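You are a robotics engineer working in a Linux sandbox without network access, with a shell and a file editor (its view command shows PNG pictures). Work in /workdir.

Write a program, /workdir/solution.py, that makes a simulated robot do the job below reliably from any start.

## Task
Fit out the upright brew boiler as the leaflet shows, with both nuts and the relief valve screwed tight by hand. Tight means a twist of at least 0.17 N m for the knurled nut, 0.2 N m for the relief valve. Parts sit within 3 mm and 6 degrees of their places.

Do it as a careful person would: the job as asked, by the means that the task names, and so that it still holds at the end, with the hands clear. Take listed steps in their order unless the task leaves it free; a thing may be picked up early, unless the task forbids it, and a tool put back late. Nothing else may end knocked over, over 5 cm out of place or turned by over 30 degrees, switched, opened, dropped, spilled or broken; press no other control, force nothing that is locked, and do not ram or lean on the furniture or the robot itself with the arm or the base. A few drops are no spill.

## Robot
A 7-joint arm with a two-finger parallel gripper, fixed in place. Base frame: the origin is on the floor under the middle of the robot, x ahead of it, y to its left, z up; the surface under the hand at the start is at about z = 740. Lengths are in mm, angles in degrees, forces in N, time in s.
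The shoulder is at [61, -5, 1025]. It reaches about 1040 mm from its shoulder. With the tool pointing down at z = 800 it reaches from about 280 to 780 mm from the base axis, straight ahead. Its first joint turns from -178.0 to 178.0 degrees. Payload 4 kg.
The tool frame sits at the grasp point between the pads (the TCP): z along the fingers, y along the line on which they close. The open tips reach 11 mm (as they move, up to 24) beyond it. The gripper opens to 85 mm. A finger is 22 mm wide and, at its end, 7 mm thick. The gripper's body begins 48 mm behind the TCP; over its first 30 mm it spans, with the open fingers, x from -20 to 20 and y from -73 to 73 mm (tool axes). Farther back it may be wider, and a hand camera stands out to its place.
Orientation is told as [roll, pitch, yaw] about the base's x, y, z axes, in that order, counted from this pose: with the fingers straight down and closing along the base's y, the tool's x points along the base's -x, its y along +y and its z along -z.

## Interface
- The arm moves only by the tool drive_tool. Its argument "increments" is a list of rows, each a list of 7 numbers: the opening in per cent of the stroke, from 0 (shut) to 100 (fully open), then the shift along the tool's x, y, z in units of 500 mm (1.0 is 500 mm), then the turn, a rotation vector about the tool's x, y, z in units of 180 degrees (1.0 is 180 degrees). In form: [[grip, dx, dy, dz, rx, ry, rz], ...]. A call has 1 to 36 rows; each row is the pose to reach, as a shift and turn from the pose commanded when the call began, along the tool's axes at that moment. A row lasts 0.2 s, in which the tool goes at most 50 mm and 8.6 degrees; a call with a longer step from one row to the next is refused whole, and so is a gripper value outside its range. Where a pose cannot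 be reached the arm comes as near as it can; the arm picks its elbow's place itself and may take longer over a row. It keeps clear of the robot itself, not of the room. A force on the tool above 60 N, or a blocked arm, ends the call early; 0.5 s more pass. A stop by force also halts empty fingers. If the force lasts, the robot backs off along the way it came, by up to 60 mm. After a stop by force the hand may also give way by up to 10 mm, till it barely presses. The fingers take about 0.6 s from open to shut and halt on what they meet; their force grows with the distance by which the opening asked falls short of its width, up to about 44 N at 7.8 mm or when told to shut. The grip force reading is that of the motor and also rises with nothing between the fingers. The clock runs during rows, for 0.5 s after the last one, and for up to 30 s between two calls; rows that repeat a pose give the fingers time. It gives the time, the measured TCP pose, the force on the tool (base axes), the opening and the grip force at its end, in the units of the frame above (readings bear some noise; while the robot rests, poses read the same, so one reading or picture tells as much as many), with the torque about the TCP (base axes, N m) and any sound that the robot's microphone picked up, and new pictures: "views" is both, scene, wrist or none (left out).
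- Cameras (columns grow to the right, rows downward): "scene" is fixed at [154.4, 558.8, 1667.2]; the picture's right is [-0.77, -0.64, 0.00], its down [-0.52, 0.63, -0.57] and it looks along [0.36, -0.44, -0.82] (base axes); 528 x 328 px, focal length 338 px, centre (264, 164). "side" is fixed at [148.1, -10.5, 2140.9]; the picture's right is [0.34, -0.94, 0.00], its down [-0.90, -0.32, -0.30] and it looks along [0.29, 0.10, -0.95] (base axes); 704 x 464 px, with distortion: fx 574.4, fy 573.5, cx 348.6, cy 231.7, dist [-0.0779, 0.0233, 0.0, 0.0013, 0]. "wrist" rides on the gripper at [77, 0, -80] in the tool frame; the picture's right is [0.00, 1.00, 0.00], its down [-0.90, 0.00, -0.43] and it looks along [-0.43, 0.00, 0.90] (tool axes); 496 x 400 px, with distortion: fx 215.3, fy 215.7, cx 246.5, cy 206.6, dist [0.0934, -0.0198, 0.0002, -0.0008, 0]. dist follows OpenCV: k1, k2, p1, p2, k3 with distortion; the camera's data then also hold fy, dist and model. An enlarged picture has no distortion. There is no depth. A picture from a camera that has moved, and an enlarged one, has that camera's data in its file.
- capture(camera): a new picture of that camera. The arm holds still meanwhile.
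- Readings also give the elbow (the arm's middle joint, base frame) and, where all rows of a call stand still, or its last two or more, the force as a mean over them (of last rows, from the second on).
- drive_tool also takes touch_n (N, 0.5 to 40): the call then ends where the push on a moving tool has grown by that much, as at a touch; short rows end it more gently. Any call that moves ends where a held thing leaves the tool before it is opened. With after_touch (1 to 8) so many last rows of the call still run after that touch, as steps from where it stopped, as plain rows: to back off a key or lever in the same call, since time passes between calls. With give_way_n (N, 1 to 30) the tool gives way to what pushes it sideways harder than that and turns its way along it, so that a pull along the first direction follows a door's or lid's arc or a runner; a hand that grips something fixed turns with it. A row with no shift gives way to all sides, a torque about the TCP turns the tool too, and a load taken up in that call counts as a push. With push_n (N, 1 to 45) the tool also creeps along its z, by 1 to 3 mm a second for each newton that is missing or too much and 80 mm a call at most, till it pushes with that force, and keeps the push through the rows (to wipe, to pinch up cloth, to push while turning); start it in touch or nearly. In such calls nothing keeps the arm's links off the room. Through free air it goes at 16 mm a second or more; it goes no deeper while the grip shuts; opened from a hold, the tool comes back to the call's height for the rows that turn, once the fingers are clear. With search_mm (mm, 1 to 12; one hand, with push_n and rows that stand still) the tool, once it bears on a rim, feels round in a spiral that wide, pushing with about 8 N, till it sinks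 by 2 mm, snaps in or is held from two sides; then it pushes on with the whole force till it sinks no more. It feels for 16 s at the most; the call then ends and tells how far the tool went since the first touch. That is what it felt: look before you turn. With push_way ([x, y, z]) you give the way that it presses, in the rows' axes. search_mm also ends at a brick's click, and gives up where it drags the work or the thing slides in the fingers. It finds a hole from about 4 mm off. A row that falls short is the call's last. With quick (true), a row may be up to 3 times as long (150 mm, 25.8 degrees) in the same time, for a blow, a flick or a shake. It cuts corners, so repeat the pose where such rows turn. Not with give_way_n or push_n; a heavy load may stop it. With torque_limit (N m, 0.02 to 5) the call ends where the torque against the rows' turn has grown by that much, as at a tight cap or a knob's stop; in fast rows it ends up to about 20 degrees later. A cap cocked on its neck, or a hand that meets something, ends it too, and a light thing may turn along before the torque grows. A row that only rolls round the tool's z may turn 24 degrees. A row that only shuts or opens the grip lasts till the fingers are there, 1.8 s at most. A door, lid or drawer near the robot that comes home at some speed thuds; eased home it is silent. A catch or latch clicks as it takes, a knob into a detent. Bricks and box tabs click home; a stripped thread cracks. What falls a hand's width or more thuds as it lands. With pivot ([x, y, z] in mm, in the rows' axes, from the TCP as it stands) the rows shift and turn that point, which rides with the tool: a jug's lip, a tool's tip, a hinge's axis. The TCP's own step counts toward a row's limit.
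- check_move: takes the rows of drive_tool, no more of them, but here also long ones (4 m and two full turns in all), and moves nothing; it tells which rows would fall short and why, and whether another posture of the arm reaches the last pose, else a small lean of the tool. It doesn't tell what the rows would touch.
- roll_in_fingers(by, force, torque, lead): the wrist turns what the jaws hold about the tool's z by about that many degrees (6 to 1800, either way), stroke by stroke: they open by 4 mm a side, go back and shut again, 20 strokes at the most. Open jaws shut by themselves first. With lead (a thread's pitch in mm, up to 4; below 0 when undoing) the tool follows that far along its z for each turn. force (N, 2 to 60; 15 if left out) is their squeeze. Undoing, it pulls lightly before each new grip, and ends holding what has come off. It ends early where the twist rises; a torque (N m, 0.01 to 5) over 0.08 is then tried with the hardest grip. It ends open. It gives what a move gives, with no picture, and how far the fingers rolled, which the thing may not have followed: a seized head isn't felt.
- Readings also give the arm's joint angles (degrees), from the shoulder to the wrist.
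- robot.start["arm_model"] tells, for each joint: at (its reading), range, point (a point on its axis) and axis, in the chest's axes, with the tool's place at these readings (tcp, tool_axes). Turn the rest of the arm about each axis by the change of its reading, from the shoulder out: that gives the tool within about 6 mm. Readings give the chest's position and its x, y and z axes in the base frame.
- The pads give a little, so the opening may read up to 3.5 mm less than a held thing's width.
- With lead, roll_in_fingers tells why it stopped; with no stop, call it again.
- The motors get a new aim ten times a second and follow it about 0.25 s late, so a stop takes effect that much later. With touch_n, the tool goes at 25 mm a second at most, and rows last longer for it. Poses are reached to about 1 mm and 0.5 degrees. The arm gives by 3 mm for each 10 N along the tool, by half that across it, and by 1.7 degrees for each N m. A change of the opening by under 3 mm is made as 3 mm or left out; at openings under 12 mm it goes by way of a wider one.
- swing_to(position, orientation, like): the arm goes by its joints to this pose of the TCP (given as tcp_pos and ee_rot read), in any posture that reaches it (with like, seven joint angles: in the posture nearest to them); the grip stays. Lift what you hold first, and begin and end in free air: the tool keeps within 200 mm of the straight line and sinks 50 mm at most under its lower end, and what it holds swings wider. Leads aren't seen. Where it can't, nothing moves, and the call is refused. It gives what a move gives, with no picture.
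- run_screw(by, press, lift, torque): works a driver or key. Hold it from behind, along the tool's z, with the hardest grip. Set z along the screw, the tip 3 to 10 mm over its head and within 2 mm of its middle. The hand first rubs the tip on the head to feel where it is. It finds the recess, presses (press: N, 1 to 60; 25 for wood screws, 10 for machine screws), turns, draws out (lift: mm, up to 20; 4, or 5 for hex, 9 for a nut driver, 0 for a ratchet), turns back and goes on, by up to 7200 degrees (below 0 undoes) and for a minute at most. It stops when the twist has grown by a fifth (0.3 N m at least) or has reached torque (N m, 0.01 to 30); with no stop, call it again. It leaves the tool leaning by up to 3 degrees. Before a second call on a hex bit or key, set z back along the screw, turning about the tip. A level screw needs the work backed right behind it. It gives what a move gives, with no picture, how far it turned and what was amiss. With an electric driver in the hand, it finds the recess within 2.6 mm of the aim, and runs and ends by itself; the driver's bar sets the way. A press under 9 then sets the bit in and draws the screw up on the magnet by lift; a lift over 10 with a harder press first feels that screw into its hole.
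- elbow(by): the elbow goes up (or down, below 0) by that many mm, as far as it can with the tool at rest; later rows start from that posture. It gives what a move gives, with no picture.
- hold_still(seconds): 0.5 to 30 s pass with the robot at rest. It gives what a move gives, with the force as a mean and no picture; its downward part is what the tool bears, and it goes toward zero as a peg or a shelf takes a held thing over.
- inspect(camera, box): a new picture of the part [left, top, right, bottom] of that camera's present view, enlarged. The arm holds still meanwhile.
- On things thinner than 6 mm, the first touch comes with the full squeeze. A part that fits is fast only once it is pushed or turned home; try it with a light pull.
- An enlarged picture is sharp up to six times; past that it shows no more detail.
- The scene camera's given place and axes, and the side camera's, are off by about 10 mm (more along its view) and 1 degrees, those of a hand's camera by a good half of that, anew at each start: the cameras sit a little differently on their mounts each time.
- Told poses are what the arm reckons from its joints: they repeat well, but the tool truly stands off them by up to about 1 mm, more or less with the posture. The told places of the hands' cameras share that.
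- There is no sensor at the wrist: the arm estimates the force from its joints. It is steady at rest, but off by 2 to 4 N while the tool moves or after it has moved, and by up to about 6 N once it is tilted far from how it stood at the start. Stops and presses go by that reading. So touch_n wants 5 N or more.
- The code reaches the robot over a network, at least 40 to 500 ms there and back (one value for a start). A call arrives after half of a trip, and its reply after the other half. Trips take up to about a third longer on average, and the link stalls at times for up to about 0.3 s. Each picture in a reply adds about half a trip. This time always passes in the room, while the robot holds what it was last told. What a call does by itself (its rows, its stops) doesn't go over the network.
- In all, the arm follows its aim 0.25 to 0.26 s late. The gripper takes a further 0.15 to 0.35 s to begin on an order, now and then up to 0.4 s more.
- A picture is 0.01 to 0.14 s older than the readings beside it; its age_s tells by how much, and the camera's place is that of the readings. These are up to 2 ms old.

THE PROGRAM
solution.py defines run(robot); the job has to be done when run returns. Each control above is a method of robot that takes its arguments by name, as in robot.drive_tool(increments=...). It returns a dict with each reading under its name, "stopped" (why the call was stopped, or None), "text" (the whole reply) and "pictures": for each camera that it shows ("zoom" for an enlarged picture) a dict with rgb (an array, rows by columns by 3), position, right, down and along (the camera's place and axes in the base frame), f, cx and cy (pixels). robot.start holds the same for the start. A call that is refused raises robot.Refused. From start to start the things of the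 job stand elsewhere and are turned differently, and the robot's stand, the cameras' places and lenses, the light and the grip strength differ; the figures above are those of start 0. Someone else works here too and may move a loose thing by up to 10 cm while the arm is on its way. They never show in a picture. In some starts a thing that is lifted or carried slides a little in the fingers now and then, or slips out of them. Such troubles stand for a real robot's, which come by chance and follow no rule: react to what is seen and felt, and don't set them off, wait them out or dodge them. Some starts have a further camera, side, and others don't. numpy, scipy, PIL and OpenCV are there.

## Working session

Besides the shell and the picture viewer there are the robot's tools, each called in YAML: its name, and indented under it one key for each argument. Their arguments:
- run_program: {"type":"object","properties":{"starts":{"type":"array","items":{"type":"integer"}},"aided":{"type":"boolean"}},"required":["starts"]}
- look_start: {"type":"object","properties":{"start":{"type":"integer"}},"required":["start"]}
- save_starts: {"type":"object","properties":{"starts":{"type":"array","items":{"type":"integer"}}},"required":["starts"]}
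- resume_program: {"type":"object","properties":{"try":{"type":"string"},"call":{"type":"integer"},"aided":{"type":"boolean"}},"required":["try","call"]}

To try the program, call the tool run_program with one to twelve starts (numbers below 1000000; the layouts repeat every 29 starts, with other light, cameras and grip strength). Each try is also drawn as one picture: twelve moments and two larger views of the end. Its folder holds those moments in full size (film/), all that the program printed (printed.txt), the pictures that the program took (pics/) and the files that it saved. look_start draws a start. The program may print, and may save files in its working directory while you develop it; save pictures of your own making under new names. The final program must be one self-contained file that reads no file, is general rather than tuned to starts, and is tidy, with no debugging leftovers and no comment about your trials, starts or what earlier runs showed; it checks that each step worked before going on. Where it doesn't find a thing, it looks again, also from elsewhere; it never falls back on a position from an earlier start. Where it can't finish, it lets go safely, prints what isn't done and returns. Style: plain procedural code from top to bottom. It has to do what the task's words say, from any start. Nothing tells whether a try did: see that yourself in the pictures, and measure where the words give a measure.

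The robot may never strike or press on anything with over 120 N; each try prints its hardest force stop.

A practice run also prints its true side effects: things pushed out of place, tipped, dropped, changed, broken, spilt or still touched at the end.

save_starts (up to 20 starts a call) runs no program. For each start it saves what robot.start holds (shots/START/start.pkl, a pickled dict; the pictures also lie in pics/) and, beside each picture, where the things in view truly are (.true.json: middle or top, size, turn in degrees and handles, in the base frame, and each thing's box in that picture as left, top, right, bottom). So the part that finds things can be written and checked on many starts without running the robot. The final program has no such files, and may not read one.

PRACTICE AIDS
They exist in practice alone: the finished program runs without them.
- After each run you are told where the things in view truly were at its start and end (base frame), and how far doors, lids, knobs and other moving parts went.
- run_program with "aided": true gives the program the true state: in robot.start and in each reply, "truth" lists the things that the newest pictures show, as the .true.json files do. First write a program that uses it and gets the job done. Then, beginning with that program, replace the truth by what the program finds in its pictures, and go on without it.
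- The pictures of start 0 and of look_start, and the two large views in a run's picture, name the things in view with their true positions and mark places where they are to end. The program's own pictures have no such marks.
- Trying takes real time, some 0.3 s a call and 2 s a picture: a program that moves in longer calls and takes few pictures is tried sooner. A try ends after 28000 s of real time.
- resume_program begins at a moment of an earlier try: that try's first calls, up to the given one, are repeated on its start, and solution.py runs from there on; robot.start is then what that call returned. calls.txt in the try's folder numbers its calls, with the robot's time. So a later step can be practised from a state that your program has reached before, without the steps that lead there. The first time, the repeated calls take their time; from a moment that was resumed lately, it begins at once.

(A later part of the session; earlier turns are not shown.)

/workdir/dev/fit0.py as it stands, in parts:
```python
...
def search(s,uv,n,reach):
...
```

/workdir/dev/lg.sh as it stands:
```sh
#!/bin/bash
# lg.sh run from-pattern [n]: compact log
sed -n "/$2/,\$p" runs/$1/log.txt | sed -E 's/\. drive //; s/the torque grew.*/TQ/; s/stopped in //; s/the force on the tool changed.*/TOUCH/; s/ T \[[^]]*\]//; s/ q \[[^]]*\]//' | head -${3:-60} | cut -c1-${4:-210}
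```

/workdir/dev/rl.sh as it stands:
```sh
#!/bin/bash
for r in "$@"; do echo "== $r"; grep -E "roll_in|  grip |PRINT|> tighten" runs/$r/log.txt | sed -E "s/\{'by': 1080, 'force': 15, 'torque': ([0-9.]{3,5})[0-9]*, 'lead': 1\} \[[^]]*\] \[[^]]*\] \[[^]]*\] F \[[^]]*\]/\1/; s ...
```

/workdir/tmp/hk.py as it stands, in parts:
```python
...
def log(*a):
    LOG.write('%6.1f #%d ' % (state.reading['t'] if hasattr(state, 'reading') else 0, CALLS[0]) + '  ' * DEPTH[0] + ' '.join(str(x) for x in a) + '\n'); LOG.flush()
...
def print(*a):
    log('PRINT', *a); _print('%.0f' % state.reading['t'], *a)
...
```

run_program:
  starts: [1,2,3,5,7,8,10,11]
  aided: true

```text
start 1: the program ran to its end; ended at 900 s after 321 calls; force stops 0; side effects: none; picture: runs/026_start1/film.png
truly, at the start (base frame, mm): upright brew boiler middle [601.0, 154.0, 816.0], turned -60.0 degrees; flange gasket middle [629.0, 450.0, 757.0], turned -84.0 degrees; coiled heating element middle [723.0, -123.0, 790.0], turned -103.0 degrees; thermostat probe middle [638.0, -55.0, 787.0], turned -79.0 degrees; copper washer middle [636.0, 365.0, 757.0], turned -84.0 degrees; knurled nut middle [456.0, 539.0, 746.0], turned 103.0 degrees; knurled nut middle [500.0, 411.0, 754.0], turned -34.0 degrees; relief valve middle [447.0, -25.0, 752.0], turned -95.0 degrees; kitting board middle [604.0, -113.0, 790.0], turned -79.0 degrees
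truly, at the end (base frame, mm): upright brew boiler middle [601.0, 153.0, 816.0], turned -59.0 degrees; flange gasket middle [589.0, 172.0, 867.0], turned -59.0 degrees; coiled heating element middle [589.0, 172.0, 833.0], turned -59.0 degrees; thermostat probe middle [589.0, 172.0, 869.0], turned 117.0 degrees; copper washer middle [622.0, 119.0, 869.0], turned -106.0 degrees; knurled nut middle [621.0, 191.0, 884.0], turned 131.0 degrees; knurled nut middle [559.0, 154.0, 884.0], turned -119.0 degrees; relief valve middle [622.0, 118.0, 895.0], turned -7.0 degrees; leaflet middle [838.0, 290.0, 873.0], turned -86.0 degrees; kitting board middle [604.0, -113.0, 790.0], turned -79.0 degrees; kitting board middle [591.0, 400.0, 748.0], turned -84.0 degrees
900 The boiler is fitted out.

start 2: the program ran to its end; ended at 925 s after 319 calls; force stops 0; side effects: none; picture: runs/026_start2/film.png
truly, at the start (base frame, mm): upright brew boiler middle [566.0, 125.0, 816.0], turned 131.0 degrees; flange gasket middle [609.0, 423.0, 757.0], turned -90.0 degrees; coiled heating element middle [587.0, -252.0, 790.0], turned 119.0 degrees; thermostat probe middle [584.0, -92.0, 787.0], turned -75.0 degrees; copper washer middle [605.0, 338.0, 757.0], turned -90.0 degrees; knurled nut middle [391.0, 293.0, 746.0], turned -10.0 degrees; knurled nut middle [541.0, 320.0, 754.0], turned -4.0 degrees; relief valve middle [332.0, -68.0, 752.0], turned -64.0 degrees; kitting board middle [554.0, -152.0, 790.0], turned -75.0 degrees; leaflet middle [799.0, 46.0, 873.0], turned -88.0 degrees
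truly, at the end (base frame, mm): upright brew boiler middle [566.0, 125.0, 816.0], turned 131.0 degrees; flange gasket middle [581.0, 108.0, 867.0], turned -49.0 degrees; coiled heating element middle [580.0, 108.0, 833.0], turned 131.0 degrees; thermostat probe middle [580.0, 108.0, 869.0], turned 131.0 degrees; copper washer middle [539.0, 155.0, 869.0], turned 40.0 degrees; knurled nut middle [553.0, 84.0, 884.0], turned -143.0 degrees; knurled nut middle [607.0, 132.0, 884.0], turned 131.0 degrees; relief valve middle [539.0, 156.0, 895.0], turned -113.0 degrees; leaflet middle [799.0, 46.0, 873.0], turned -88.0 degrees; kitting board middle [564.0, 378.0, 748.0], turned -90.0 degrees; kitting board middle [554.0, -152.0, 790.0], turned -75.0 degrees
925 The boiler is fitted out.

start 3: the program ran to its end; ended at 892 s after 312 calls; force stops 0; side effects: none; picture: runs/026_start3/film.png
truly, at the start (base frame, mm): upright brew boiler middle [536.0, 217.0, 816.0], turned -2.0 degrees; flange gasket middle [658.0, 469.0, 757.0], turned -97.0 degrees; coiled heating element middle [634.0, 13.0, 790.0], turned -26.0 degrees; thermostat probe middle [645.0, -66.0, 787.0], turned -93.0 degrees; copper washer middle [645.0, 385.0, 757.0], turned -97.0 degrees; knurled nut middle [438.0, 354.0, 746.0], turned 63.0 degrees; knurled nut middle [591.0, 370.0, 754.0], turned -15.0 degrees; relief valve middle [559.0, -109.0, 760.0], turned -45.0 degrees
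truly, at the end (base frame, mm): upright brew boiler middle [536.0, 216.0, 816.0], turned -1.0 degrees; flange gasket middle [513.0, 216.0, 867.0], turned -1.0 degrees; coiled heating element middle [513.0, 217.0, 833.0], turned 179.0 degrees; thermostat probe middle [513.0, 216.0, 869.0], turned -178.0 degrees; copper washer middle [578.0, 215.0, 869.0], turned -105.0 degrees; knurled nut middle [515.0, 253.0, 884.0], turned -109.0 degrees; knurled nut middle [513.0, 181.0, 884.0], turned -39.0 degrees; relief valve middle [577.0, 215.0, 895.0], turned 54.0 degrees; leaflet middle [863.0, 267.0, 873.0], turned -95.0 degrees; kitting board middle [609.0, 429.0, 748.0], turned -97.0 degrees
892 The boiler is fitted out.

start 5: the program ran to its end; ended at 1259 s after 407 calls; force stops 0; side effects: none; picture: runs/026_start5/film.png
truly, at the start (base frame, mm): upright brew boiler middle [704.0, 129.0, 816.0], turned 78.0 degrees; flange gasket middle [643.0, 377.0, 757.0], turned -93.0 degrees; coiled heating element middle [520.0, -122.0, 790.0], turned 171.0 degrees; thermostat probe middle [759.0, -59.0, 787.0], turned -65.0 degrees; copper washer middle [636.0, 293.0, 757.0], turned -93.0 degrees; knurled nut middle [638.0, 516.0, 746.0], turned -104.0 degrees; knurled nut middle [594.0, 309.0, 754.0], turned -83.0 degrees; relief valve middle [577.0, -19.0, 752.0], turned 28.0 degrees
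truly, at the end (base frame, mm): upright brew boiler middle [704.0, 129.0, 816.0], turned 78.0 degrees; flange gasket middle [700.0, 108.0, 867.0], turned -103.0 degrees; coiled heating element middle [700.0, 108.0, 833.0], turned -103.0 degrees; thermostat probe middle [700.0, 108.0, 869.0], turned -60.0 degrees; copper washer middle [713.0, 170.0, 869.0], turned -82.0 degrees; knurled nut middle [664.0, 116.0, 884.0], turned -24.0 degrees; knurled nut middle [734.0, 100.0, 884.0], turned 126.0 degrees; relief valve middle [713.0, 169.0, 895.0], turned 133.0 degrees; kitting board middle [597.0, 335.0, 748.0], turned -93.0 degrees; leaflet middle [1003.0, 127.0, 873.0], turned -89.0 degrees; kitting board middle [738.0, -123.0, 790.0], turned -65.0 degrees
758 Trouble with the thermostat probe: the part left the fingers.
860 Trouble with the copper washer: the copper washer is not seen in its place.
1259 The boiler is fitted out.

start 7: the program ran to its end; ended at 1028 s after 388 calls; force stops 0; side effects: none; picture: runs/026_start7/film.png
truly, at the start (base frame, mm): upright brew boiler middle [532.0, 48.0, 816.0], turned 13.0 degrees; flange gasket middle [538.0, 323.0, 757.0], turned -73.0 degrees; coiled heating element middle [642.0, -220.0, 790.0], turned -60.0 degrees; thermostat probe middle [566.0, -215.0, 787.0], turned -98.0 degrees; copper washer middle [560.0, 240.0, 757.0], turned -73.0 degrees; knurled nut middle [445.0, 203.0, 754.0], turned -15.0 degrees; knurled nut middle [593.0, 206.0, 754.0], turned -45.0 degrees; relief valve middle [508.0, -162.0, 758.0], turned -26.0 degrees; kitting board middle [509.0, 267.0, 748.0], turned -73.0 degrees
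truly, at the end (base frame, mm): upright brew boiler middle [531.0, 47.0, 816.0], turned 12.0 degrees; flange gasket middle [509.0, 42.0, 867.0], turned 12.0 degrees; coiled heating element middle [510.0, 42.0, 833.0], turned -168.0 degrees; thermostat probe middle [510.0, 42.0, 869.0], turned -172.0 degrees; copper washer middle [571.0, 56.0, 869.0], turned -66.0 degrees; knurled nut middle [517.0, 7.0, 884.0], turned 27.0 degrees; knurled nut middle [502.0, 77.0, 884.0], turned -49.0 degrees; relief valve middle [571.0, 56.0, 895.0], turned 9.0 degrees; leaflet middle [823.0, 103.0, 873.0], turned -82.0 degrees; kitting board middle [509.0, 267.0, 748.0], turned -73.0 degrees; kitting board middle [514.0, -258.0, 790.0], turned -98.0 degrees
394 Trouble with the second nut: the part left the fingers.
452 Trouble with the second nut: the fingers met something on the way to the second nut.
1028 The boiler is fitted out.

start 8: the program ran to its end; ended at 1098 s after 428 calls; force stops 0; side effects: none; picture: runs/026_start8/film.png
truly, at the start (base frame, mm): upright brew boiler middle [534.0, 34.0, 816.0], turned -124.0 degrees; flange gasket middle [662.0, 328.0, 757.0], turned -93.0 degrees; coiled heating element middle [631.0, -179.0, 790.0], turned 27.0 degrees; thermostat probe middle [564.0, -177.0, 787.0], turned -86.0 degrees; copper washer middle [655.0, 244.0, 757.0], turned -93.0 degrees; knurled nut middle [511.0, 285.0, 750.0], turned 68.0 degrees; knurled nut middle [456.0, 238.0, 746.0], turned -151.0 degrees; relief valve middle [340.0, -173.0, 752.0], turned 2.0 degrees
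truly, at the end (base frame, mm): upright brew boiler middle [535.0, 35.0, 816.0], turned -124.0 degrees; flange gasket middle [548.0, 53.0, 867.0], turned -124.0 degrees; coiled heating element middle [548.0, 53.0, 833.0], turned 56.0 degrees; thermostat probe middle [548.0, 52.0, 869.0], turned 44.0 degrees; copper washer middle [513.0, 0.0, 869.0], turned -79.0 degrees; knurled nut middle [518.0, 73.0, 884.0], turned 141.0 degrees; knurled nut middle [578.0, 33.0, 884.0], turned 100.0 degrees; relief valve middle [482.0, 460.0, 765.0], turned -132.0 degrees; kitting board middle [616.0, 285.0, 748.0], turned -93.0 degrees
743 Trouble with the relief valve: stopped in row 2: the arm was blocked (upper arm on something outside); the commanded pose is now the measured one.
793 Trouble with the relief valve: the boiler is no longer where it was.
839 Trouble with the relief valve: the boiler is no longer where it was.
885 Trouble with the relief valve: the boiler is no longer where it was.
931 Trouble with the relief valve: the boiler is no longer where it was.
979 Trouble with the relief valve: the boiler is no longer where it was.
1025 Trouble with the relief valve: the boiler is no longer where it was.
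1073 Trouble with the relief valve: the boiler is no longer where it was.
1098 Not done: relief valve.

start 10: the program ran to its end; ended at 1747 s after 340 calls; force stops 0; side effects: none; picture: runs/026_start10/film.png
truly, at the start (base frame, mm): upright brew boiler middle [615.0, 193.0, 816.0], turned 84.0 degrees; flange gasket middle [663.0, 448.0, 757.0], turned -103.0 degrees; coiled heating element middle [528.0, 51.0, 762.0], turned -26.0 degrees; thermostat probe middle [624.0, -82.0, 787.0], turned -101.0 degrees; copper washer middle [641.0, 365.0, 757.0], turned -103.0 degrees; knurled nut middle [392.0, 372.0, 746.0], turned 76.0 degrees; knurled nut middle [431.0, 268.0, 746.0], turned -77.0 degrees; relief valve middle [498.0, -185.0, 760.0], turned -123.0 degrees
truly, at the end (base frame, mm): upright brew boiler middle [614.0, 191.0, 816.0], turned 83.0 degrees; flange gasket middle [611.0, 168.0, 867.0], turned 83.0 degrees; coiled heating element middle [612.0, 169.0, 833.0], turned -96.0 degrees; thermostat probe middle [624.0, -82.0, 787.0], turned -101.0 degrees; copper washer middle [641.0, 365.0, 757.0], turned -103.0 degrees; knurled nut middle [647.0, 164.0, 884.0], turned -76.0 degrees; knurled nut middle [576.0, 173.0, 884.0], turned 4.0 degrees; relief valve middle [498.0, -185.0, 760.0], turned -123.0 degrees; leaflet middle [858.0, 245.0, 873.0], turned -96.0 degrees; kitting board middle [610.0, 414.0, 748.0], turned -103.0 degrees; kitting board middle [570.0, -122.0, 790.0], turned -101.0 degrees
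198 Trouble with the first nut: the part left the fingers.
1010 Trouble with the second nut: the second nut does not get tight.
1562 Trouble with the second nut: the second nut does not get tight.
       ~~~~~~~^^^^^^
  File "solution.py", line 1589, in g
    try: r = f(*a, **k)
             ~^^^^^^^^^
  File "solution.py", line 1514, in install
    tighten(name)
    ~~~~~~~^^^^^^
  File "solution.py", line 1589, in g
    try: r = f(*a, **k)
             ~^^^^^^^^^
  File "solution.py", line 1460, in tighten
    rolled, tight = screw(thread.torque + margin)
                    ~~~~~^^^^^^^^^^^^^^^^^^^^^^^^
  File "solution.py", line 1415, in screw
    reply = state.reading = state.robot.roll_in_fingers(by=1080, force=15, torque=torque, lead=1)
                            ~~~~~~~~~~~~~~~~~~~~~~~~~~~^^^^^^^^^^^^^^^^^^^^^^^^^^^^^^^^^^^^^^^^^^
  File "solution.py", line 1572, in call
    if r.get('t', 0) > GUARD or CALLS[0] > 2000: raise KeyboardInterrupt('time guard')
                                                 ^^^^^^^^^^^^^^^^^^^^^^^^^^^^^^^^^^^^^
KeyboardInterrupt: time guard

start 11: the program ran to its end; ended at 1387 s after 594 calls; force stops 0; side effects: none; picture: runs/026_start11/film.png
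truly, at the start (base frame, mm): upright brew boiler middle [734.0, 93.0, 816.0], turned 11.0 degrees; flange gasket middle [631.0, 360.0, 757.0], turned -100.0 degrees; coiled heating element middle [552.0, 37.0, 790.0], turned 44.0 degrees; thermostat probe middle [729.0, -91.0, 787.0], turned -100.0 degrees; copper washer middle [613.0, 277.0, 757.0], turned -100.0 degrees; knurled nut middle [505.0, 382.0, 754.0], turned -94.0 degrees; knurled nut middle [547.0, 236.0, 751.0], turned 135.0 degrees; relief valve middle [537.0, -107.0, 752.0], turned -38.0 degrees; kitting board middle [676.0, -133.0, 790.0], turned -100.0 degrees
truly, at the end (base frame, mm): upright brew boiler middle [734.0, 93.0, 816.0], turned 11.0 degrees; flange gasket middle [712.0, 88.0, 867.0], turned 11.0 degrees; coiled heating element middle [712.0, 88.0, 833.0], turned 11.0 degrees; thermostat probe middle [729.0, -91.0, 787.0], turned -100.0 degrees; copper washer middle [613.0, 277.0, 757.0], turned -100.0 degrees; knurled nut middle [505.0, 382.0, 754.0], turned -94.0 degrees; knurled nut middle [705.0, 124.0, 884.0], turned 133.0 degrees; relief valve middle [537.0, -107.0, 752.0], turned -38.0 degrees; kitting board middle [676.0, -133.0, 790.0], turned -100.0 degrees
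522 Trouble with the second nut: the second nut is no longer where it was.
651 Trouble with the second nut: the second nut was not found.
782 Trouble with the second nut: the second nut was not found.
898 Trouble with the second nut: the second nut is no longer where it was.
1025 Trouble with the second nut: the second nut was not found.
1141 Trouble with the second nut: the second nut is no longer where it was.
1250 Trouble with the second nut: the second nut is no longer where it was.
1376 Trouble with the second nut: the second nut was not found.
1387 Not done: second nut, thermostat probe, copper washer, relief valve.
```

```bash
cd /workdir && sed -n '/install relief valve/,$p' runs/026_start8/log.txt | sed -E 's/\. drive //; s/ T \[[^]]*\]//' | head -75 | cut -c1-250
```

```text
 711.3 #230 > install relief valve
 711.3 #230   > take relief valve
 711.3 #230     < plan_grasp relief valve parking tilt 0 slant 32 goal [ 340.1 -193.3  768.5] spare 12 flat 0 cpu 0.2
 711.3 #231     n=15 g=31.9  -> [331.8, -156.7, 896.0] [-4.1, -31.5, 93.9] gap 32.5 F [0.0, 0.9, 3.4] q [-92  49 -67 108  17  65 -69]  
 715.7 #232     snap 51
 715.7 #233     n=4 g=31.9  -> [336.5, -233.2, 849.2] [-4.0, -31.5, 93.9] gap 32.5 F [0.2, 1.9, 3.2] q [-90  57 -61  98  23  69 -63]  
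 717.6 #234     snap 52
 717.6 #234     < locate relief valve [ 341.4 -173.   752.6] yaw -58.0 tilt 93.8 sure 0.58 truth [([340.0, -173.0, 752.0], 2.0, 93)] cpu 0.9
 717.6 #234     < plan_grasp relief valve parking tilt 0 slant 34 goal [ 342.3 -193.6  767.7] spare 12 flat 0 cpu 0.2
 717.6 #234     > pick relief valve
 717.6 #235       n=1 g=35.0  -> [336.2, -233.2, 849.6] [-4.1, -31.4, 94.2] gap 35.6 F [0.7, 0.5, 2.0] q [-90  57 -61  98  23  69 -63]  
 720.6 #236       n=3 g=35.0  -> [343.7, -212.7, 796.6] [0.2, -33.9, 92.4] gap 35.6 F [1.3, -0.3, 2.6] q [-85  63 -56  98  25  66 -66]  
 721.9 #237       n=3 g=35.0  -> [343.0, -203.3, 782.9] [0.2, -33.8, 92.4] gap 35.6 F [2.0, -0.9, 2.2] q [-84  64 -55 100  26  63 -66]  
 723.3 #238       n=5 g=35.0 {'touch_n': 8} -> [342.2, -193.3, 767.1] [0.9, -33.8, 91.6] gap 35.6 F [0.8, 0.1, 3.4] q [-83  64 -54 101  27  60 -67]  
 725.0 #239       n=1 g=0.0  -> [342.3, -193.2, 767.4] [0.8, -33.7, 91.6] gap 22.9 F [1.0, 0.1, 3.6] q [-83  64 -54 101  27  60 -67]  
 726.4 #240       n=3 g=0.0  -> [342.0, -193.8, 803.1] [0.8, -33.6, 91.6] gap 22.9 F [0.9, 0.0, -1.5] q [-84  61 -57 101  24  64 -68]  
 727.7 #240     > park relief valve
 727.7 #241       snap 53
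 727.7 #241       held moved True [ 0.3  0.2 -0.1] [ 0.2 -0.1  0.3] world [ 341.1 -173.8  788.4] yaw -58.3 tilt 93.6 truth [([340.0, -173.0, 788.0], 2.0, 92)]
 727.7 #242       n=36 g=0.0  -> [470.6, 410.6, 901.4] [-24.9, 57.2, -71.0] gap 22.9 F [4.2, 0.4, 2.2] q [   0   96 -108   54   45   92   64]  
 737.0 #243       n=6 g=0.0  -> [498.7, 447.9, 806.1] [0.8, 59.7, -42.5] gap 22.9 F [4.2, 0.2, 1.8] q [   8  102 -109   40   52   92   89]  
 739.0 #244       snap 54
 739.0 #244       held moved True [0. 0. 0.] [ 0. -0. -0.] world [487.3 458.9 787. ] yaw 167.3 tilt 0.5 truth [([486.0, 459.0, 787.0], -132.0, 1)]
 739.0 #245       n=2 g=0.0  -> [498.7, 449.4, 801.0] [1.5, 59.3, -42.0] gap 22.9 F [4.4, 0.4, 2.5] q [   8  102 -108   40   52   92   90]  
 741.2 #246       n=2 g=0.0  -> [502.2, 445.2, 798.7] [1.1, 59.9, -42.4] gap 22.9 F [4.0, 2.1, -0.2] q [   8  102 -108   38   52   92   91]  
 742.3 #247       n=2 g=0.0  -> [501.7, 447.7, 798.1] [1.6, 59.6, -41.9] gap 22.9 F [5.8, 0.7, 0.5] q [   8  102 -108   39   52   92   91] stopped in row 2: the arm was blocked (upper arm on something outside); the commanded pose is now the measured 
 743.4 #247   PRINT Trouble with the relief valve: stopped in row 2: the arm was blocked (upper arm on something outside); the commanded pose is now the measured one.
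 743.4 #247   > recover 
 743.4 #248     n=9 g=0.0  -> [501.9, 447.3, 897.8] [1.5, 59.7, -42.0] gap 22.9 F [4.4, 0.0, -1.0] q [   8   94 -110   40   48   95   83]  
 746.0 #249     n=9 g=0.0  -> [502.0, 447.5, 1000.1] [1.5, 59.7, -42.0] gap 22.9 F [5.0, 1.4, 0.0] q [  10   86 -112   35   45  101   78]  
 748.5 #250     . swing_to {'position': [450, 100, 1080], 'orientation': [0, 0, -90], 'like': [14.381394591090604, 20.0, 0.0, 80.0, 0.0, 81.54950629691191, 75.6186054089094]} [449.6, 100.2, 1079.8] [-0.1, 0.2, -89.7] [10.3, 12.7, -4.8, 85.7, 0.9, 81.
 754.3 #250   > survey relief valve
 754.3 #251     n=11 g=0.0  -> [488.3, -220.7, 1071.6] [-0.2, -0.5, -84.3] gap 22.9 F [1.0, 2.1, -0.7] q [-22  24   8  72  -3  84 126]  
 757.4 #252     snap 55
 757.4 #253     n=6 g=0.0  -> [489.9, -49.7, 1070.9] [0.4, 0.2, -77.4] gap 22.9 F [1.0, -1.0, -0.1] q [ -6  17   1  82  -1  81 110]  
 759.7 #254     snap 56
 759.7 #255     n=6 g=0.0  -> [490.0, 120.6, 1070.1] [0.0, 0.5, -69.6] gap 22.9 F [0.7, -0.6, 0.3] q [11 19 -7 79  2 82 93]  
 762.1 #256     snap 57
 762.1 #257     n=6 g=0.0  -> [489.9, 289.8, 1068.9] [-0.2, -0.3, -63.9] gap 22.9 F [0.4, -0.2, 0.2] q [29 30 -9 63  4 88 79]  
 764.6 #258     snap 58
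 764.6 #259     n=8 g=0.0  -> [489.0, 459.4, 1068.7] [0.2, -0.1, -59.0] gap 22.9 F [1.2, -0.5, -0.1] q [ 45  51  -9  23   7 106  72]  
 767.5 #260     snap 59
 767.5 #261     n=26 g=0.0  -> [568.1, 376.2, 1070.6] [0.0, 0.1, 117.1] gap 22.9 F [1.8, 2.2, -0.3] q [ 38  52  12  19 -10 109 -97]  
 773.9 #262     snap 60
 773.9 #263     n=7 g=0.0  -> [599.8, 230.0, 1069.7] [0.1, 0.2, 112.5] gap 22.9 F [1.1, 0.4, -0.8] q [ 28  41  13  43  -8  97 -86]  
 776.5 #264     snap 61
 776.5 #265     n=6 g=0.0  -> [601.0, 60.3, 1070.4] [0.0, 0.0, 107.3] gap 22.9 F [1.6, 1.9, -0.3] q [ 14  33  17  57  -9  91 -73]  
 778.8 #266     snap 62
 778.8 #267     n=6 g=0.0  -> [599.2, -110.6, 1068.4] [0.1, -0.2, 101.0] gap 22.9 F [1.1, -0.1, -0.2] q [ -3  34  19  55 -11  92 -60]  
 781.3 #268     snap 63
 781.3 #269     n=7 g=0.0  -> [600.2, -280.0, 1070.0] [0.1, -0.2, 95.8] gap 22.9 F [0.4, 0.4, 0.5] q [-22  46  20  34 -15 102 -51]  
 783.9 #270     snap 64
 783.9 #270     < track_boiler True [536.   34.6 739.7] yaw -124.0 tilt 0.2 truth [([535.0, 35.0, 816.0], -124.0, 0)] cpu 0.5
 783.9 #270   < survey 
        boiler [536.   34.3 815.5] yaw -124.0 tilt 0.2
        gasket [548.5  52.4 867.2] yaw 56.0 tilt 0.2
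        heating element [548.4  52.6 836.9] yaw 56.0 tilt 0.2
        first nut [578.2  32.1 883.6] yaw -94.0 tilt 0.2
        second nut [518.5  72.5 883.8] yaw -124.0 tilt 0.2
        thermostat probe [548.2  52.2 868.2] yaw 176.4 tilt 0.2
        copper washer [513.    0.2 868.4] yaw -124.0 tilt 0.2
        board 1 [617.2 286.4 747.9] yaw -92.7 tilt 0.0
        board 2 [ 523.3 -231.1  790. ] yaw -85.7 tilt 0.0
        leaflet [821.9 -40.1 871.4] yaw -86.0 tilt 55.0
 cam [5.3 1.2 3.4] [0.04, -0.78, -0.33] cpu 3.3
 783.9 #270   > put_in relief valve
 783.9 #271     n=24 g=0.0  -> [538.4, 4.3, 976.1] [0.2, 60.0, 85.9] gap 22.9 F [3.5, -0.9, -2.0] q [  46   50   34   78   29   84 -121]  
 792.8 #272     snap 65
 792.8 #272       fit boiler [535.3  35.9 815.5] yaw -124.2 tilt 0.2 moved [-0.9 -1.4 -0. ] [ 0.   0.  -0.1] support 0.29
 792.8 #272     < track_boiler False [536.   34.6 739.7] yaw -124.0 tilt 0.2 truth [([535.0, 35.0, 816.0], -124.0, 0)] cpu 0.0
 792.8 #272   PRINT Trouble with the relief valve: the boiler is no longer where it was.
 792.8 #272   > recover 
 792.8 #273     n=9 g=0.0  -> [538.1, 4.4, 1077.2] [0.2, 60.0, 85.8] gap 22.9 F [3.9, 1.0, -2.9] q [  47   44   36   71   32   94 -112]  
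 795.8 #273   > survey relief valve
 795.8 #274     n=36 g=0.0  -> [490.6, -220.1, 1069.1] [-0.1, 0.1, -84.3] gap 22.9 F [0.8, 1.4, -0.4] q [-31  24  -6  71   2  85 121]  
```

View /workdir/runs/026_start8/film.png

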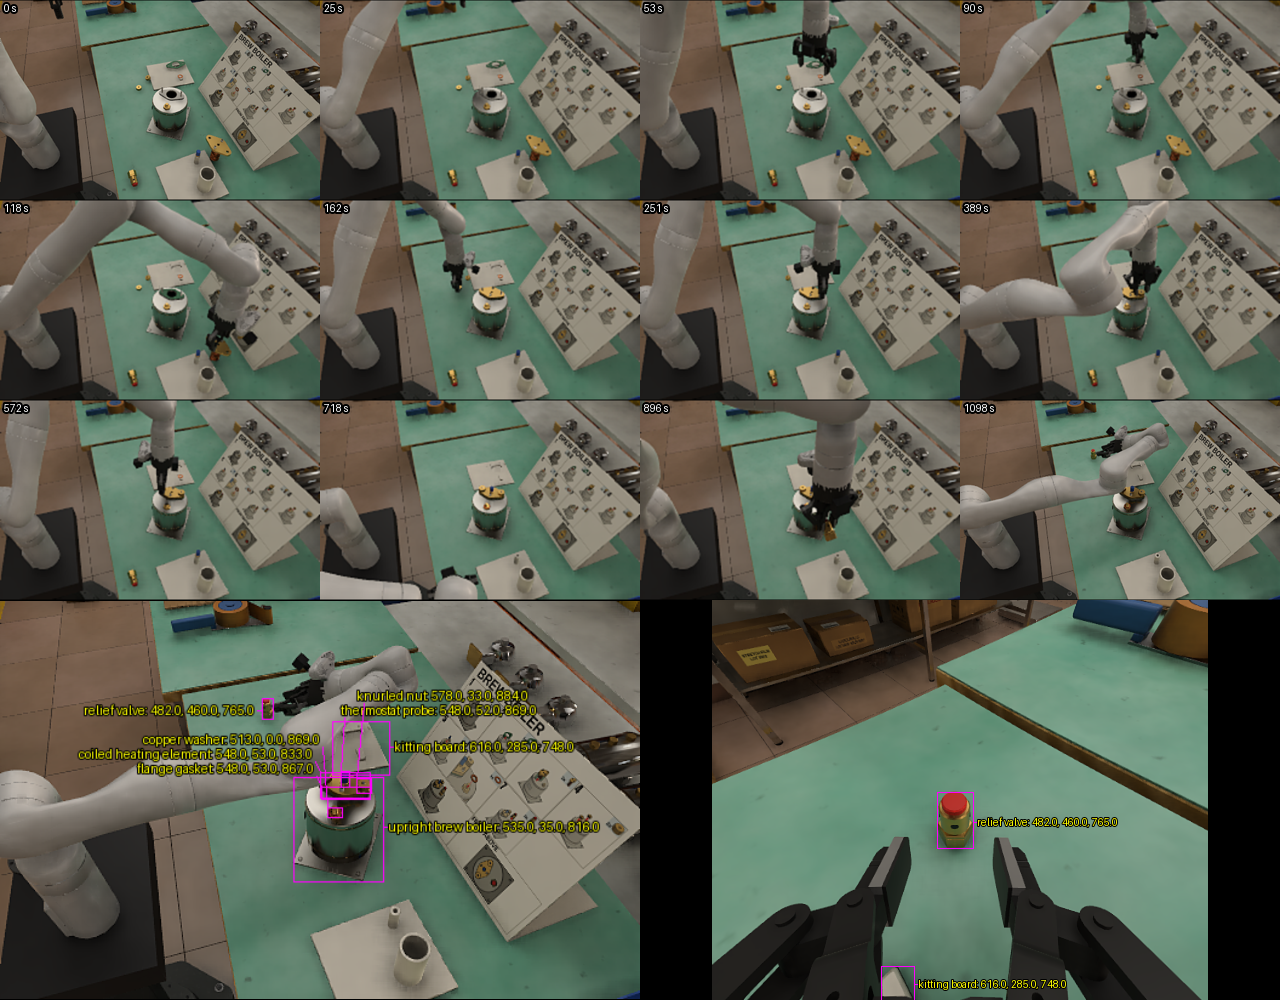

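```bash
cd /workdir && cat > dev/q3.py <<'E'
import re,sys,glob
for r in sys.argv[1:]:
    out=[];last=None
    for l in open('runs/%s/log.txt'%r):
        if '> install' in l: out.append('|'+l.split()[-1][:4])
        m=re.search(r' q \[([^]]*)\]',l)
        if m:
            q=[int(x) for x in m.group(1).split()]
            if last is None or abs(q[2]-last)>12: out.append('%d@%s'%(q[2],l.split()[0].split('.')[0])); last=q[2]
    print(r,' '.join(out)[:900])
E
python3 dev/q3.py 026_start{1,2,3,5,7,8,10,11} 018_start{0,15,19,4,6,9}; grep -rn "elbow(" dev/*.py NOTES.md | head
```

```text
026_start1 -1@6 |gask 12@19 -14@51 -32@54 2@58 |elem |nut -19@175 -68@257 -53@375 -67@389 |nut -51@407 -68@416 -55@601 -69@605 -56@609 -70@615 |prob -36@632 |wash -23@660 |valv -80@677 -66@695 -80@700 -46@718 -20@733 -58@746 -75@857
026_start2 -3@4 |gask 12@18 -12@48 -30@50 2@55 |elem |nut -12@137 25@150 -23@164 -74@238 -88@351 |nut -49@388 -86@402 -62@476 -81@573 |prob -55@628 |wash -34@647 -80@661 |valv -41@675 -103@696 -80@713
026_start3 -2@3 |gask 12@16 -3@42 -17@45 -35@48 10@83 |elem 23@105 -27@118 |nut 17@155 -32@169 -66@244 |nut -88@572 |prob -73@622 |wash |valv -49@667 -105@685 -88@707 -74@721 -91@735 -65@807
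026_start5 0@11 |gask 13@31 -6@55 -23@58 8@63 |elem 30@108 7@123 |nut -6@166 -25@174 -66@259 -37@412 |nut -18@479 -32@497 -45@564 -28@698 |prob -47@762 -22@774 |wash -66@865 -51@877 -36@880 |valv 1@946 -32@961 -68@977 -46@1057 -14@1149 -46@1211
026_start7 -2@4 |gask 12@17 -8@45 -24@48 -3@53 -24@83 |elem -4@100 14@114 |nut -27@160 -83@244 -99@375 |nut -83@381 -70@390 -109@398 -93@402 -78@406 -65@408 -50@410 -85@424 -3@463 12@476 -27@489 18@518 -22@537 -78@612 -91@743 |prob -78@746 |wash -37@790 |valv -8@832 -45@846 -80@874 -62@1005 -75@1009
026_start8 0@3 |gask 13@18 -8@50 -23@53 4@58 |elem 21@108 |nut 6@148 34@164 -21@176 -67@251 -86@350 |nut -55@393 -42@406 -90@410 |prob -42@652 |wash -56@694 |valv -108@727 8@754 -7@759 12@767 34@783 -6@795 -19@806 3@814 22@830 -17@842 -30@854 -4@860 10@876 -32@887 -15@905 0@922 -49@933 -23@952 -64@981 -50@996 -34@999 -19@1016 -66@1028 -52@1044 -35@1047 -17@1063 -80@1076
026_start10 -4@4 |gask 9@6 -6@11 12@18 -14@50 -32@53 -3@90 |elem 32@110 11@127 -7@161 |nut -26@202 -10@215 -42@257 -62@272 -75@442 -62@464 -75@476 |nut -56@573 -73@1014 -54@1024 -38@1026 -73@1050 -56@1123 -73@1566 -54@1575 -39@1578 -72@1602 -59@1680
026_start11 -3@12 |gask 12@28 -5@60 -20@64 12@102 |elem |nut -2@167 18@184 -17@198 -50@276 |nut -75@420 -56@432 -38@435 -67@463 -41@480 -23@491 -49@496 -89@527 -64@544 -50@547 -77@574 -49@591 -32@605 -82@618 -63@631 -20@634 -65@663 -51@676 -34@679 -63@706 -34@722 -15@734 -52@748 -66@757 -12@764 -56@793 -30@810 -57@838 -27@853 -12@862 -35@870 -67@902 -52@919 -35@922 -63@950 -35@966 -16@977 -54@992 -67@1000 -15@1008 -56@1037 -26@1054 -56@1081 -27@1097 -7@1109 -36@1114 -68@1144 -53@1162 -36@1165 -63@1191 -36@1208 -17@1219 -44@1224 -82@1254 -60@1271 -44@1274 -72@1300 -45@1316 -28@1330 -78@1342 -62@1356 -19@1358
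018_start0 -5@12 |gask 8@14 -6@19 12@26 -13@59 -31@62 -2@66 -24@99 |elem |nut -69@246 -85@346 |nut -65@459 -85@555 |prob -72@593 |wash -85@620 |valv -45@635 -16@666 -54@680 -91@697 -70@715 -52@737 -71@746 -58@821
018_start15 -1@4 |gask 12@21 -8@56 -25@59 2@65 |elem -15@138 |nut 4@180 -25@193 -72@266 |nut -56@389 -97@424 -77@501 |prob -55@641 |wash -36@662 -59@677 |valv -80@720 -52@740 -33@758 -67@773
018_start19 -2@4 |gask 12@20 -6@54 -22@58 14@64 -11@97 |elem -24@149 1@155 -70@205 -53@247 -36@250 -63@280 -34@296 -17@307 -45@312 |nut -25@388 -41@402 |nut 6@631 -32@647 -48@722 -35@884 |prob -20@897 |wash -40@927 -12@944 |valv -59@981 -42@998 -26@1014
018_start4 -5@4 |gask 8@6 -6@11 12@18 -1@46 -14@49 -32@52 6@92 |elem |nut -30@248 -76@322 |nut -91@474 -64@486 -47@503 -63@534 -90@581 -72@654 -9@778 |prob 5@812 |wash -18@841 |valv 21@857 -34@874 -9@890 -28@918 -70@988
018_start6 -2@3 |gask 12@17 -5@47 -22@51 6@56 23@87 |elem |nut -17@166 -52@241 |nut |prob |wash -28@619 -46@636 |valv -60@655 -89@674 -58@689 -26@789
018_start9 -3@11 |gask 12@28 -5@64 -21@67 13@73 |elem -43@153 14@177 29@197 |nut 6@253 -23@326 |nut -38@456 -18@475 -32@489 -64@561 |prob |wash -51@764 |valv -64@812 -104@838 -75@857 -44@874 -74@890 -60@967
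```

```bash
cd /workdir && dev/rl.sh 026_start10; dev/lg.sh 026_start10 "install second nut" 50 230
```

```text
== 026_start10
 198.1 #109 PRINT Trouble with the first nut: the part left the fingers.
 271.3 #152 > tighten first nut
 279.5 #158 . roll_in_fingers 0.23 None 1000 6 
 279.5 #158 grip 0.1 truth [('boiler', [615, 193, 816], 84), ('ed nut', [450, 330, 746], 168), ('ed nut', [577, 175, 887], 88), (' valve', [498, -185, 760], -123)]
 352.6 #162 . roll_in_fingers 0.23 None 1000 6 
 352.6 #162 grip 0.1 truth [('boiler', [615, 193, 816], 84), ('ed nut', [450, 330, 746], 168), ('ed nut', [577, 174, 884], 170), (' valve', [498, -185, 760], -123)]
 424.9 #166 . roll_in_fingers 0.23 STOP 169 3 
 424.9 #166 grip 0 truth [('boiler', [615, 193, 816], 84), ('ed nut', [450, 330, 746], 168), ('ed nut', [577, 174, 884], 6), (' valve', [498, -185, 760], -123)]
 446.1 #169 . roll_in_fingers 0.205 STOP 1 2 
 446.1 #169 grip 0 truth [('boiler', [615, 193, 816], 84), ('ed nut', [450, 330, 746], 168), ('ed nut', [577, 174, 884], 6), (' valve', [498, -185, 760], -123)]
 504.5 #204 > tighten second nut
 509.2 #209 . roll_in_fingers 0.23 None 980 6 
 509.2 #209 grip 0 truth [('boiler', [615, 193, 816], 84), ('ed nut', [648, 167, 884], -111), ('ed nut', [577, 174, 884], 4), (' valve', [498, -185, 760], -123)]
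 581.4 #213 . roll_in_fingers 0.23 None 980 6 
 581.4 #213 grip 0.1 truth [('boiler', [615, 192, 816], 84), ('ed nut', [649, 166, 884], -13), ('ed nut', [577, 174, 884], 4), (' valve', [498, -185, 760], -123)]
 653.6 #217 . roll_in_fingers 0.23 None 980 6 
 653.6 #217 grip 0 truth [('boiler', [615, 192, 816], 84), ('ed nut', [649, 167, 884], 84), ('ed nut', [577, 174, 884], 4), (' valve', [498, -185, 760], -123)]
 725.3 #221 . roll_in_fingers 0.205 None 980 6 
 725.3 #221 grip 0 truth [('boiler', [615, 192, 816], 84), ('ed nut', [649, 167, 884], -173), ('ed nut', [577, 174, 884], 4), (' valve', [498, -185, 760], -123)]
 798.1 #226 . roll_in_fingers 0.205 None 980 6 
 798.1 #226 grip 0.1 truth [('boiler', [615, 192, 816], 84), ('ed nut', [648, 166, 884], -78), ('ed nut', [577, 174, 884], 4), (' valve', [498, -185, 760], -123)]
 868.4 #229 . roll_in_fingers 0.19 None 980 6 
 868.4 #229 grip 0.1 truth [('boiler', [615, 192, 816], 84), ('ed nut', [649, 166, 884], 17), ('ed nut', [577, 174, 884], 4), (' valve', [498, -185, 760], -123)]
 940 #233 . roll_in_fingers 0.180 None 980 6 
 940 #233 grip 0.1 truth [('boiler', [615, 192, 816], 84), ('ed nut', [649, 166, 884], 116), ('ed nut', [577, 174, 884], 4), (' valve', [498, -185, 760], -123)]
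1009.6 #234 PRINT Trouble with the second nut: the second nut does not get tight.
1040.9 #257 > tighten second nut
1058.9 #262 . roll_in_fingers 0.23 None 980 6 
1058.9 #262 grip 0.1 truth [('boiler', [615, 192, 816], 84), ('ed nut', [648, 167, 884], -143), ('ed nut', [577, 174, 884], 4), (' valve', [498, -185, 760], -123)]
1130.8 #266 . roll_in_fingers 0.23 None 980 6 
1130.8 #266 grip 0.1 truth [('boiler', [615, 192, 816], 84), ('ed nut', [648, 166, 884], -46), ('ed nut', [577, 174, 884], 4), (' valve', [498, -185, 760], -123)]
1203.5 #271 . roll_in_fingers 0.23 None 980 6 
1203.5 #271 grip 0 truth [('boiler', [614, 191, 816], 84), ('ed nut', [648, 165, 884], 52), ('ed nut', [576, 174, 884], 4), (' valve', [498, -185, 760], -123)]
1276.1 #276 . roll_in_fingers 0.205 None 980 6 
1276.1 #276 grip 0.1 truth [('boiler', [614, 191, 816], 83), ('ed nut', [647, 165, 884], 153), ('ed nut', [576, 174, 884], 4), (' valve', [498, -185, 760], -123)]
1348.2 #280 . roll_in_fingers 0.205 None 980 6 
1348.2 #280 grip 0.2 truth [('boiler', [614, 191, 816], 83), ('ed nut', [648, 165, 884], -110), ('ed nut', [576, 173, 884], 4), (' valve', [498, -185, 760], -123)]
1419.3 #283 . roll_in_fingers 0.19 None 980 6 
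1419.3 #283 grip 0.1 truth [('boiler', [614, 191, 816], 83), ('ed nut', [648, 166, 884], -16), ('ed nut', [576, 174, 884], 4), (' valve', [498, -185, 760], -123)]
1492.5 #288 . roll_in_fingers 0.180 None 980 6 
1492.5 #288 grip 0 truth [('boiler', [614, 191, 816], 83), ('ed nut', [647, 166, 884], 84), ('ed nut', [576, 174, 884], 4), (' valve', [498, -185, 760], -123)]
1562 #289 PRINT Trouble with the second nut: the second nut does not get tight.
1593.1 #312 > tighten second nut
1611.1 #317 . roll_in_fingers 0.23 None 980 6 
1611.1 #317 grip 0 truth [('boiler', [614, 191, 816], 83), ('ed nut', [647, 165, 884], -171), ('ed nut', [576, 173, 884], 4), (' valve', [498, -185, 760], -123)]
 reply = state.reading = state.robot.roll_in_fingers(by=1080, force=15, torque=torque, lead=1)
 480.4 #186 > install second nut
 480.4 #186   > take second nut
 480.4 #186     < plan_grasp second nut parking None slant 0 goal [449.8 328.7 765.8] spare 12 flat 0 cpu 0.2
 480.4 #187     n=7 g=33.0  -> [468.0, 240.9, 845.2] [0.0, 0.2, -78.2] gap 33.3 F [1.1, 1.0, 1.5]  
 482.8 #188     snap 49
 482.8 #189     n=4 g=33.0  -> [449.7, 329.4, 843.8] [-0.1, 0.2, -78.7] gap 33.3 F [1.9, 0.1, 0.1]  
 484.4 #190     snap 50
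 484.4 #190     < locate first nut [450.2 328.9 746. ] yaw 103.9 tilt 0.0 sure 0.57 truth [([450.0, 330.0, 746.0], 168.0, 180), ([577.0, 174.0, 884.0], 4.0, 0)] cpu 0.3
 484.4 #190     < plan_grasp second nut parking None slant 0 goal [450.1 328.7 765.8] spare 12 flat 0 cpu 0.2
 484.4 #190     > pick second nut
 484.4 #191       n=1 g=36.0  -> [450.0, 328.9, 844.1] [-0.1, 0.2, -78.7] gap 36.4 F [1.9, 0.1, 0.1]  
 486.4 #192       n=3 g=36.0  -> [450.8, 328.5, 792.5] [0.0, -0.2, -76.2] gap 36.4 F [1.0, -0.7, -1.2]  
 487.6 #193       n=2 g=36.0  -> [449.3, 328.5, 783.7] [-0.1, -0.2, -76.2] gap 36.4 F [2.4, -0.5, 0.3]  
 488.6 #194       n=2 g=36.0  -> [450.7, 328.4, 784.2] [0.0, 0.1, -75.9] gap 36.4 F [1.4, -0.1, 2.8]  
 489.7 #195       n=5 g=36.0 {'touch_n': 8} -> [449.9, 329.0, 765.1] [0.0, 0.1, -76.3] gap 36.4 F [1.7, 0.6, 0.8]  
 491.3 #196       n=1 g=0.0  -> [449.9, 329.1, 765.9] [0.0, 0.1, -76.3] gap 24.7 F [2.2, 0.9, 0.6]  
 492.5 #197       n=3 g=0.0  -> [450.2, 329.0, 801.5] [0.0, 0.1, -76.3] gap 24.7 F [1.1, -0.2, -1.0]  
 493.7 #197   > put_in second nut
 493.7 #198     n=12 g=0.0  -> [606.1, 117.1, 1000.4] [0.2, 0.4, -95.7] gap 24.7 F [1.8, 0.1, -0.5]  
 496.9 #199     snap 51
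 496.9 #199       fit boiler [615.4 192.2 815.5] yaw 84.2 tilt 0.4 moved [-0.5  0.2  0. ] [-0.   0.  -0.1] support 0.86
 496.9 #199     < track_boiler True [615.8 192.3 739.7] yaw 84.2 tilt 0.4 truth [([615.0, 193.0, 816.0], 84.0, 0)] cpu 0.1
 496.9 #200     snap 52
 496.9 #200     held moved True [1.  0.1 0.3] [-0.  0. -0.] world [606.6 117.9 981. ] yaw 84.5 tilt 0.4 truth [([606.0, 118.0, 980.0], 149.0, 180), ([577.0, 174.0, 884.0], 4.0, 0)]
 496.9 #201     n=4 g=0.0  -> [647.8, 166.0, 922.9] [0.6, 0.2, -96.1] gap 24.7 F [-0.3, -0.1, 0.5]  
 499.1 #202     n=11 g=0.0 {'touch_n': 6} -> [648.5, 166.0, 904.0] [0.5, 0.2, -96.1] gap 24.7 F [1.6, 0.5, 0.6] row 11: TOUCH
 502.0 #203     n=1 g=32.7  -> [648.6, 166.0, 904.1] [0.5, 0.2, -96.1] gap 32.8 F [2.0, 0.5, 0.4]  
 503.5 #204     n=2 g=32.7  -> [648.3, 166.1, 933.5] [0.6, 0.2, -96.1] gap 32.8 F [1.6, 1.0, 0.3]  
 504.5 #204   > tighten second nut
 504.5 #205     n=1 g=33.0  -> [648.3, 165.9, 933.1] [0.5, 0.2, -96.1] gap 32.8 F [1.6, 1.0, 0.5]  
 505.4 #206     n=4 g=33.0  -> [648.3, 166.1, 932.4] [-0.2, 0.0, -73.8] gap 32.8 F [2.7, 0.5, 1.1]  
 506.8 #207     n=3 g=33.0  -> [649.2, 166.6, 906.3] [-0.3, 0.0, -74.4] gap 32.8 F [0.8, 0.9, 1.3]  
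 508.0 #208     n=1 g=21.0  -> [649.3, 166.4, 906.4] [-0.2, 0.0, -74.4] gap 24.4 F [1.0, 1.3, 0.9]  
 509.2 #209     . roll_in_fingers {'by': 1080, 'force': 15, 'torque': 0.23, 'lead': 1} [649.0, 167.7, 906.4] [-0.1, -0.6, 24.3] [28.3, 48.8, 28.3, 60.9, -21.8, 74.4, -158.6] F [3.0, 0.6, 0.5] None 980.0 6 
 509.2 #209       grip 0.0 truth [('boiler', [615.0, 193.0, 816.0], 84.0), ('ed nut', [648.0, 167.0, 884.0], -111.0), ('ed nut', [577.0, 174.0, 884.0], 4.0), (' valve', [498.0, -185.0, 760.0], -123.0)]
 573.9 #210     n=14 g=37.2  -> [649.1, 168.0, 906.0] [0.6, 0.1, -74.0] gap 37.2 F [2.0, -0.1, 1.4]  
 579.0 #211     n=2 g=37.2  -> [648.9, 165.8, 906.7] [0.0, 0.1, -74.1] gap 37.2 F [0.6, 1.4, -0.9]  
 580.0 #212     n=1 g=21.0  -> [648.8, 165.9, 906.7] [0.0, 0.1, -74.6] gap 24.7 F [2.2, -0.3, 0.3]  
 581.4 #213     . roll_in_fingers {'by': 1080, 'force': 15, 'torque': 0.23, 'lead': 1} [649.5, 166.6, 906.9] [0.3, -0.6, 25.5] [28.8, 49.2, 30.4, 60.8, -23.9, 75.1, -156.0] F [2.2, 0.4, -0.6] None 980.0 6 
 581.4 #213       grip 0.1 truth [('boiler', [615.0, 192.0, 816.0], 84.0), ('ed nut', [649.0, 166.0, 884.0], -13.0), ('ed nut', [577.0, 174.0, 884.0], 4.0), (' valve', [498.0, -185.0, 760.0], -123.0)]
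 646.4 #214     n=13 g=37.2  -> [649.1, 166.9, 906.2] [0.5, 0.4, -74.3] gap 37.2 F [1.3, 0.5, 0.1]  
 651.2 #215     n=2 g=37.2  -> [649.0, 165.9, 906.3] [-0.1, -0.1, -74.5] gap 37.2 F [1.3, 0.9, -0.2]  
 652.2 #216     n=1 g=21.0  -> [649.1, 165.8, 906.6] [-0.1, -0.1, -74.5] gap 24.7 F [1.2, 0.9, -0.1]  
 653.6 #217     . roll_in_fingers {'by': 1080, 'force': 15, 'torque': 0.23, 'lead': 1} [648.6, 167.1, 907.2] [0.0, -0.3, 25.0] [28.4, 49.0, 28.9, 60.6, -22.2, 75.1, -157.6] F [1.3, 0.2, -0.8] None 980.0 6 
 653.6 #217       grip 0.0 truth [('boiler', [615.0, 192.0, 816.0], 84.0), ('ed nut', [649.0, 167.0, 884.0], 84.0), ('ed nut', [577.0, 174.0, 884.0], 4.0), (' valve', [498.0, -185.0, 760.0], -123.0)]
 718.0 #218     n=14 g=38.0  -> [648.3, 167.2, 907.6] [0.4, 0.1, -74.1] gap 38.0 F [0.5, 0.2, -0.5]  
 722.8 #219     n=2 g=38.0  -> [649.1, 166.5, 906.2] [-0.1, 0.1, -74.3] gap 38.0 F [0.5, 1.3, 0.0]  
 723.8 #220     n=1 g=21.0  -> [649.1, 166.5, 905.9] [-0.1, 0.1, -74.5] gap 24.7 F [0.4, 0.3, -1.3]  
 725.3 #221     . roll_in_fingers {'by': 1080, 'force': 15, 'torque': 0.20500000000000002, 'lead': 1} [649.1, 166.9, 906.1] [0.1, 0.0, 24.4] [28.3, 49.4, 29.2, 60.0, -22.6, 75.7, -158.0] F [-0.7, -0.8, 0.0] None 980.0 6 
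 725.3 #221       grip 0.0 truth [('boiler', [615.0, 192.0, 816.0], 84.0), ('ed nut', [649.0, 167.0, 884.0], -173.0), ('ed nut', [577.0, 174.0, 884.0], 4.0), (' valve', [498.0, -185.0, 760.0], -123.0)]
```

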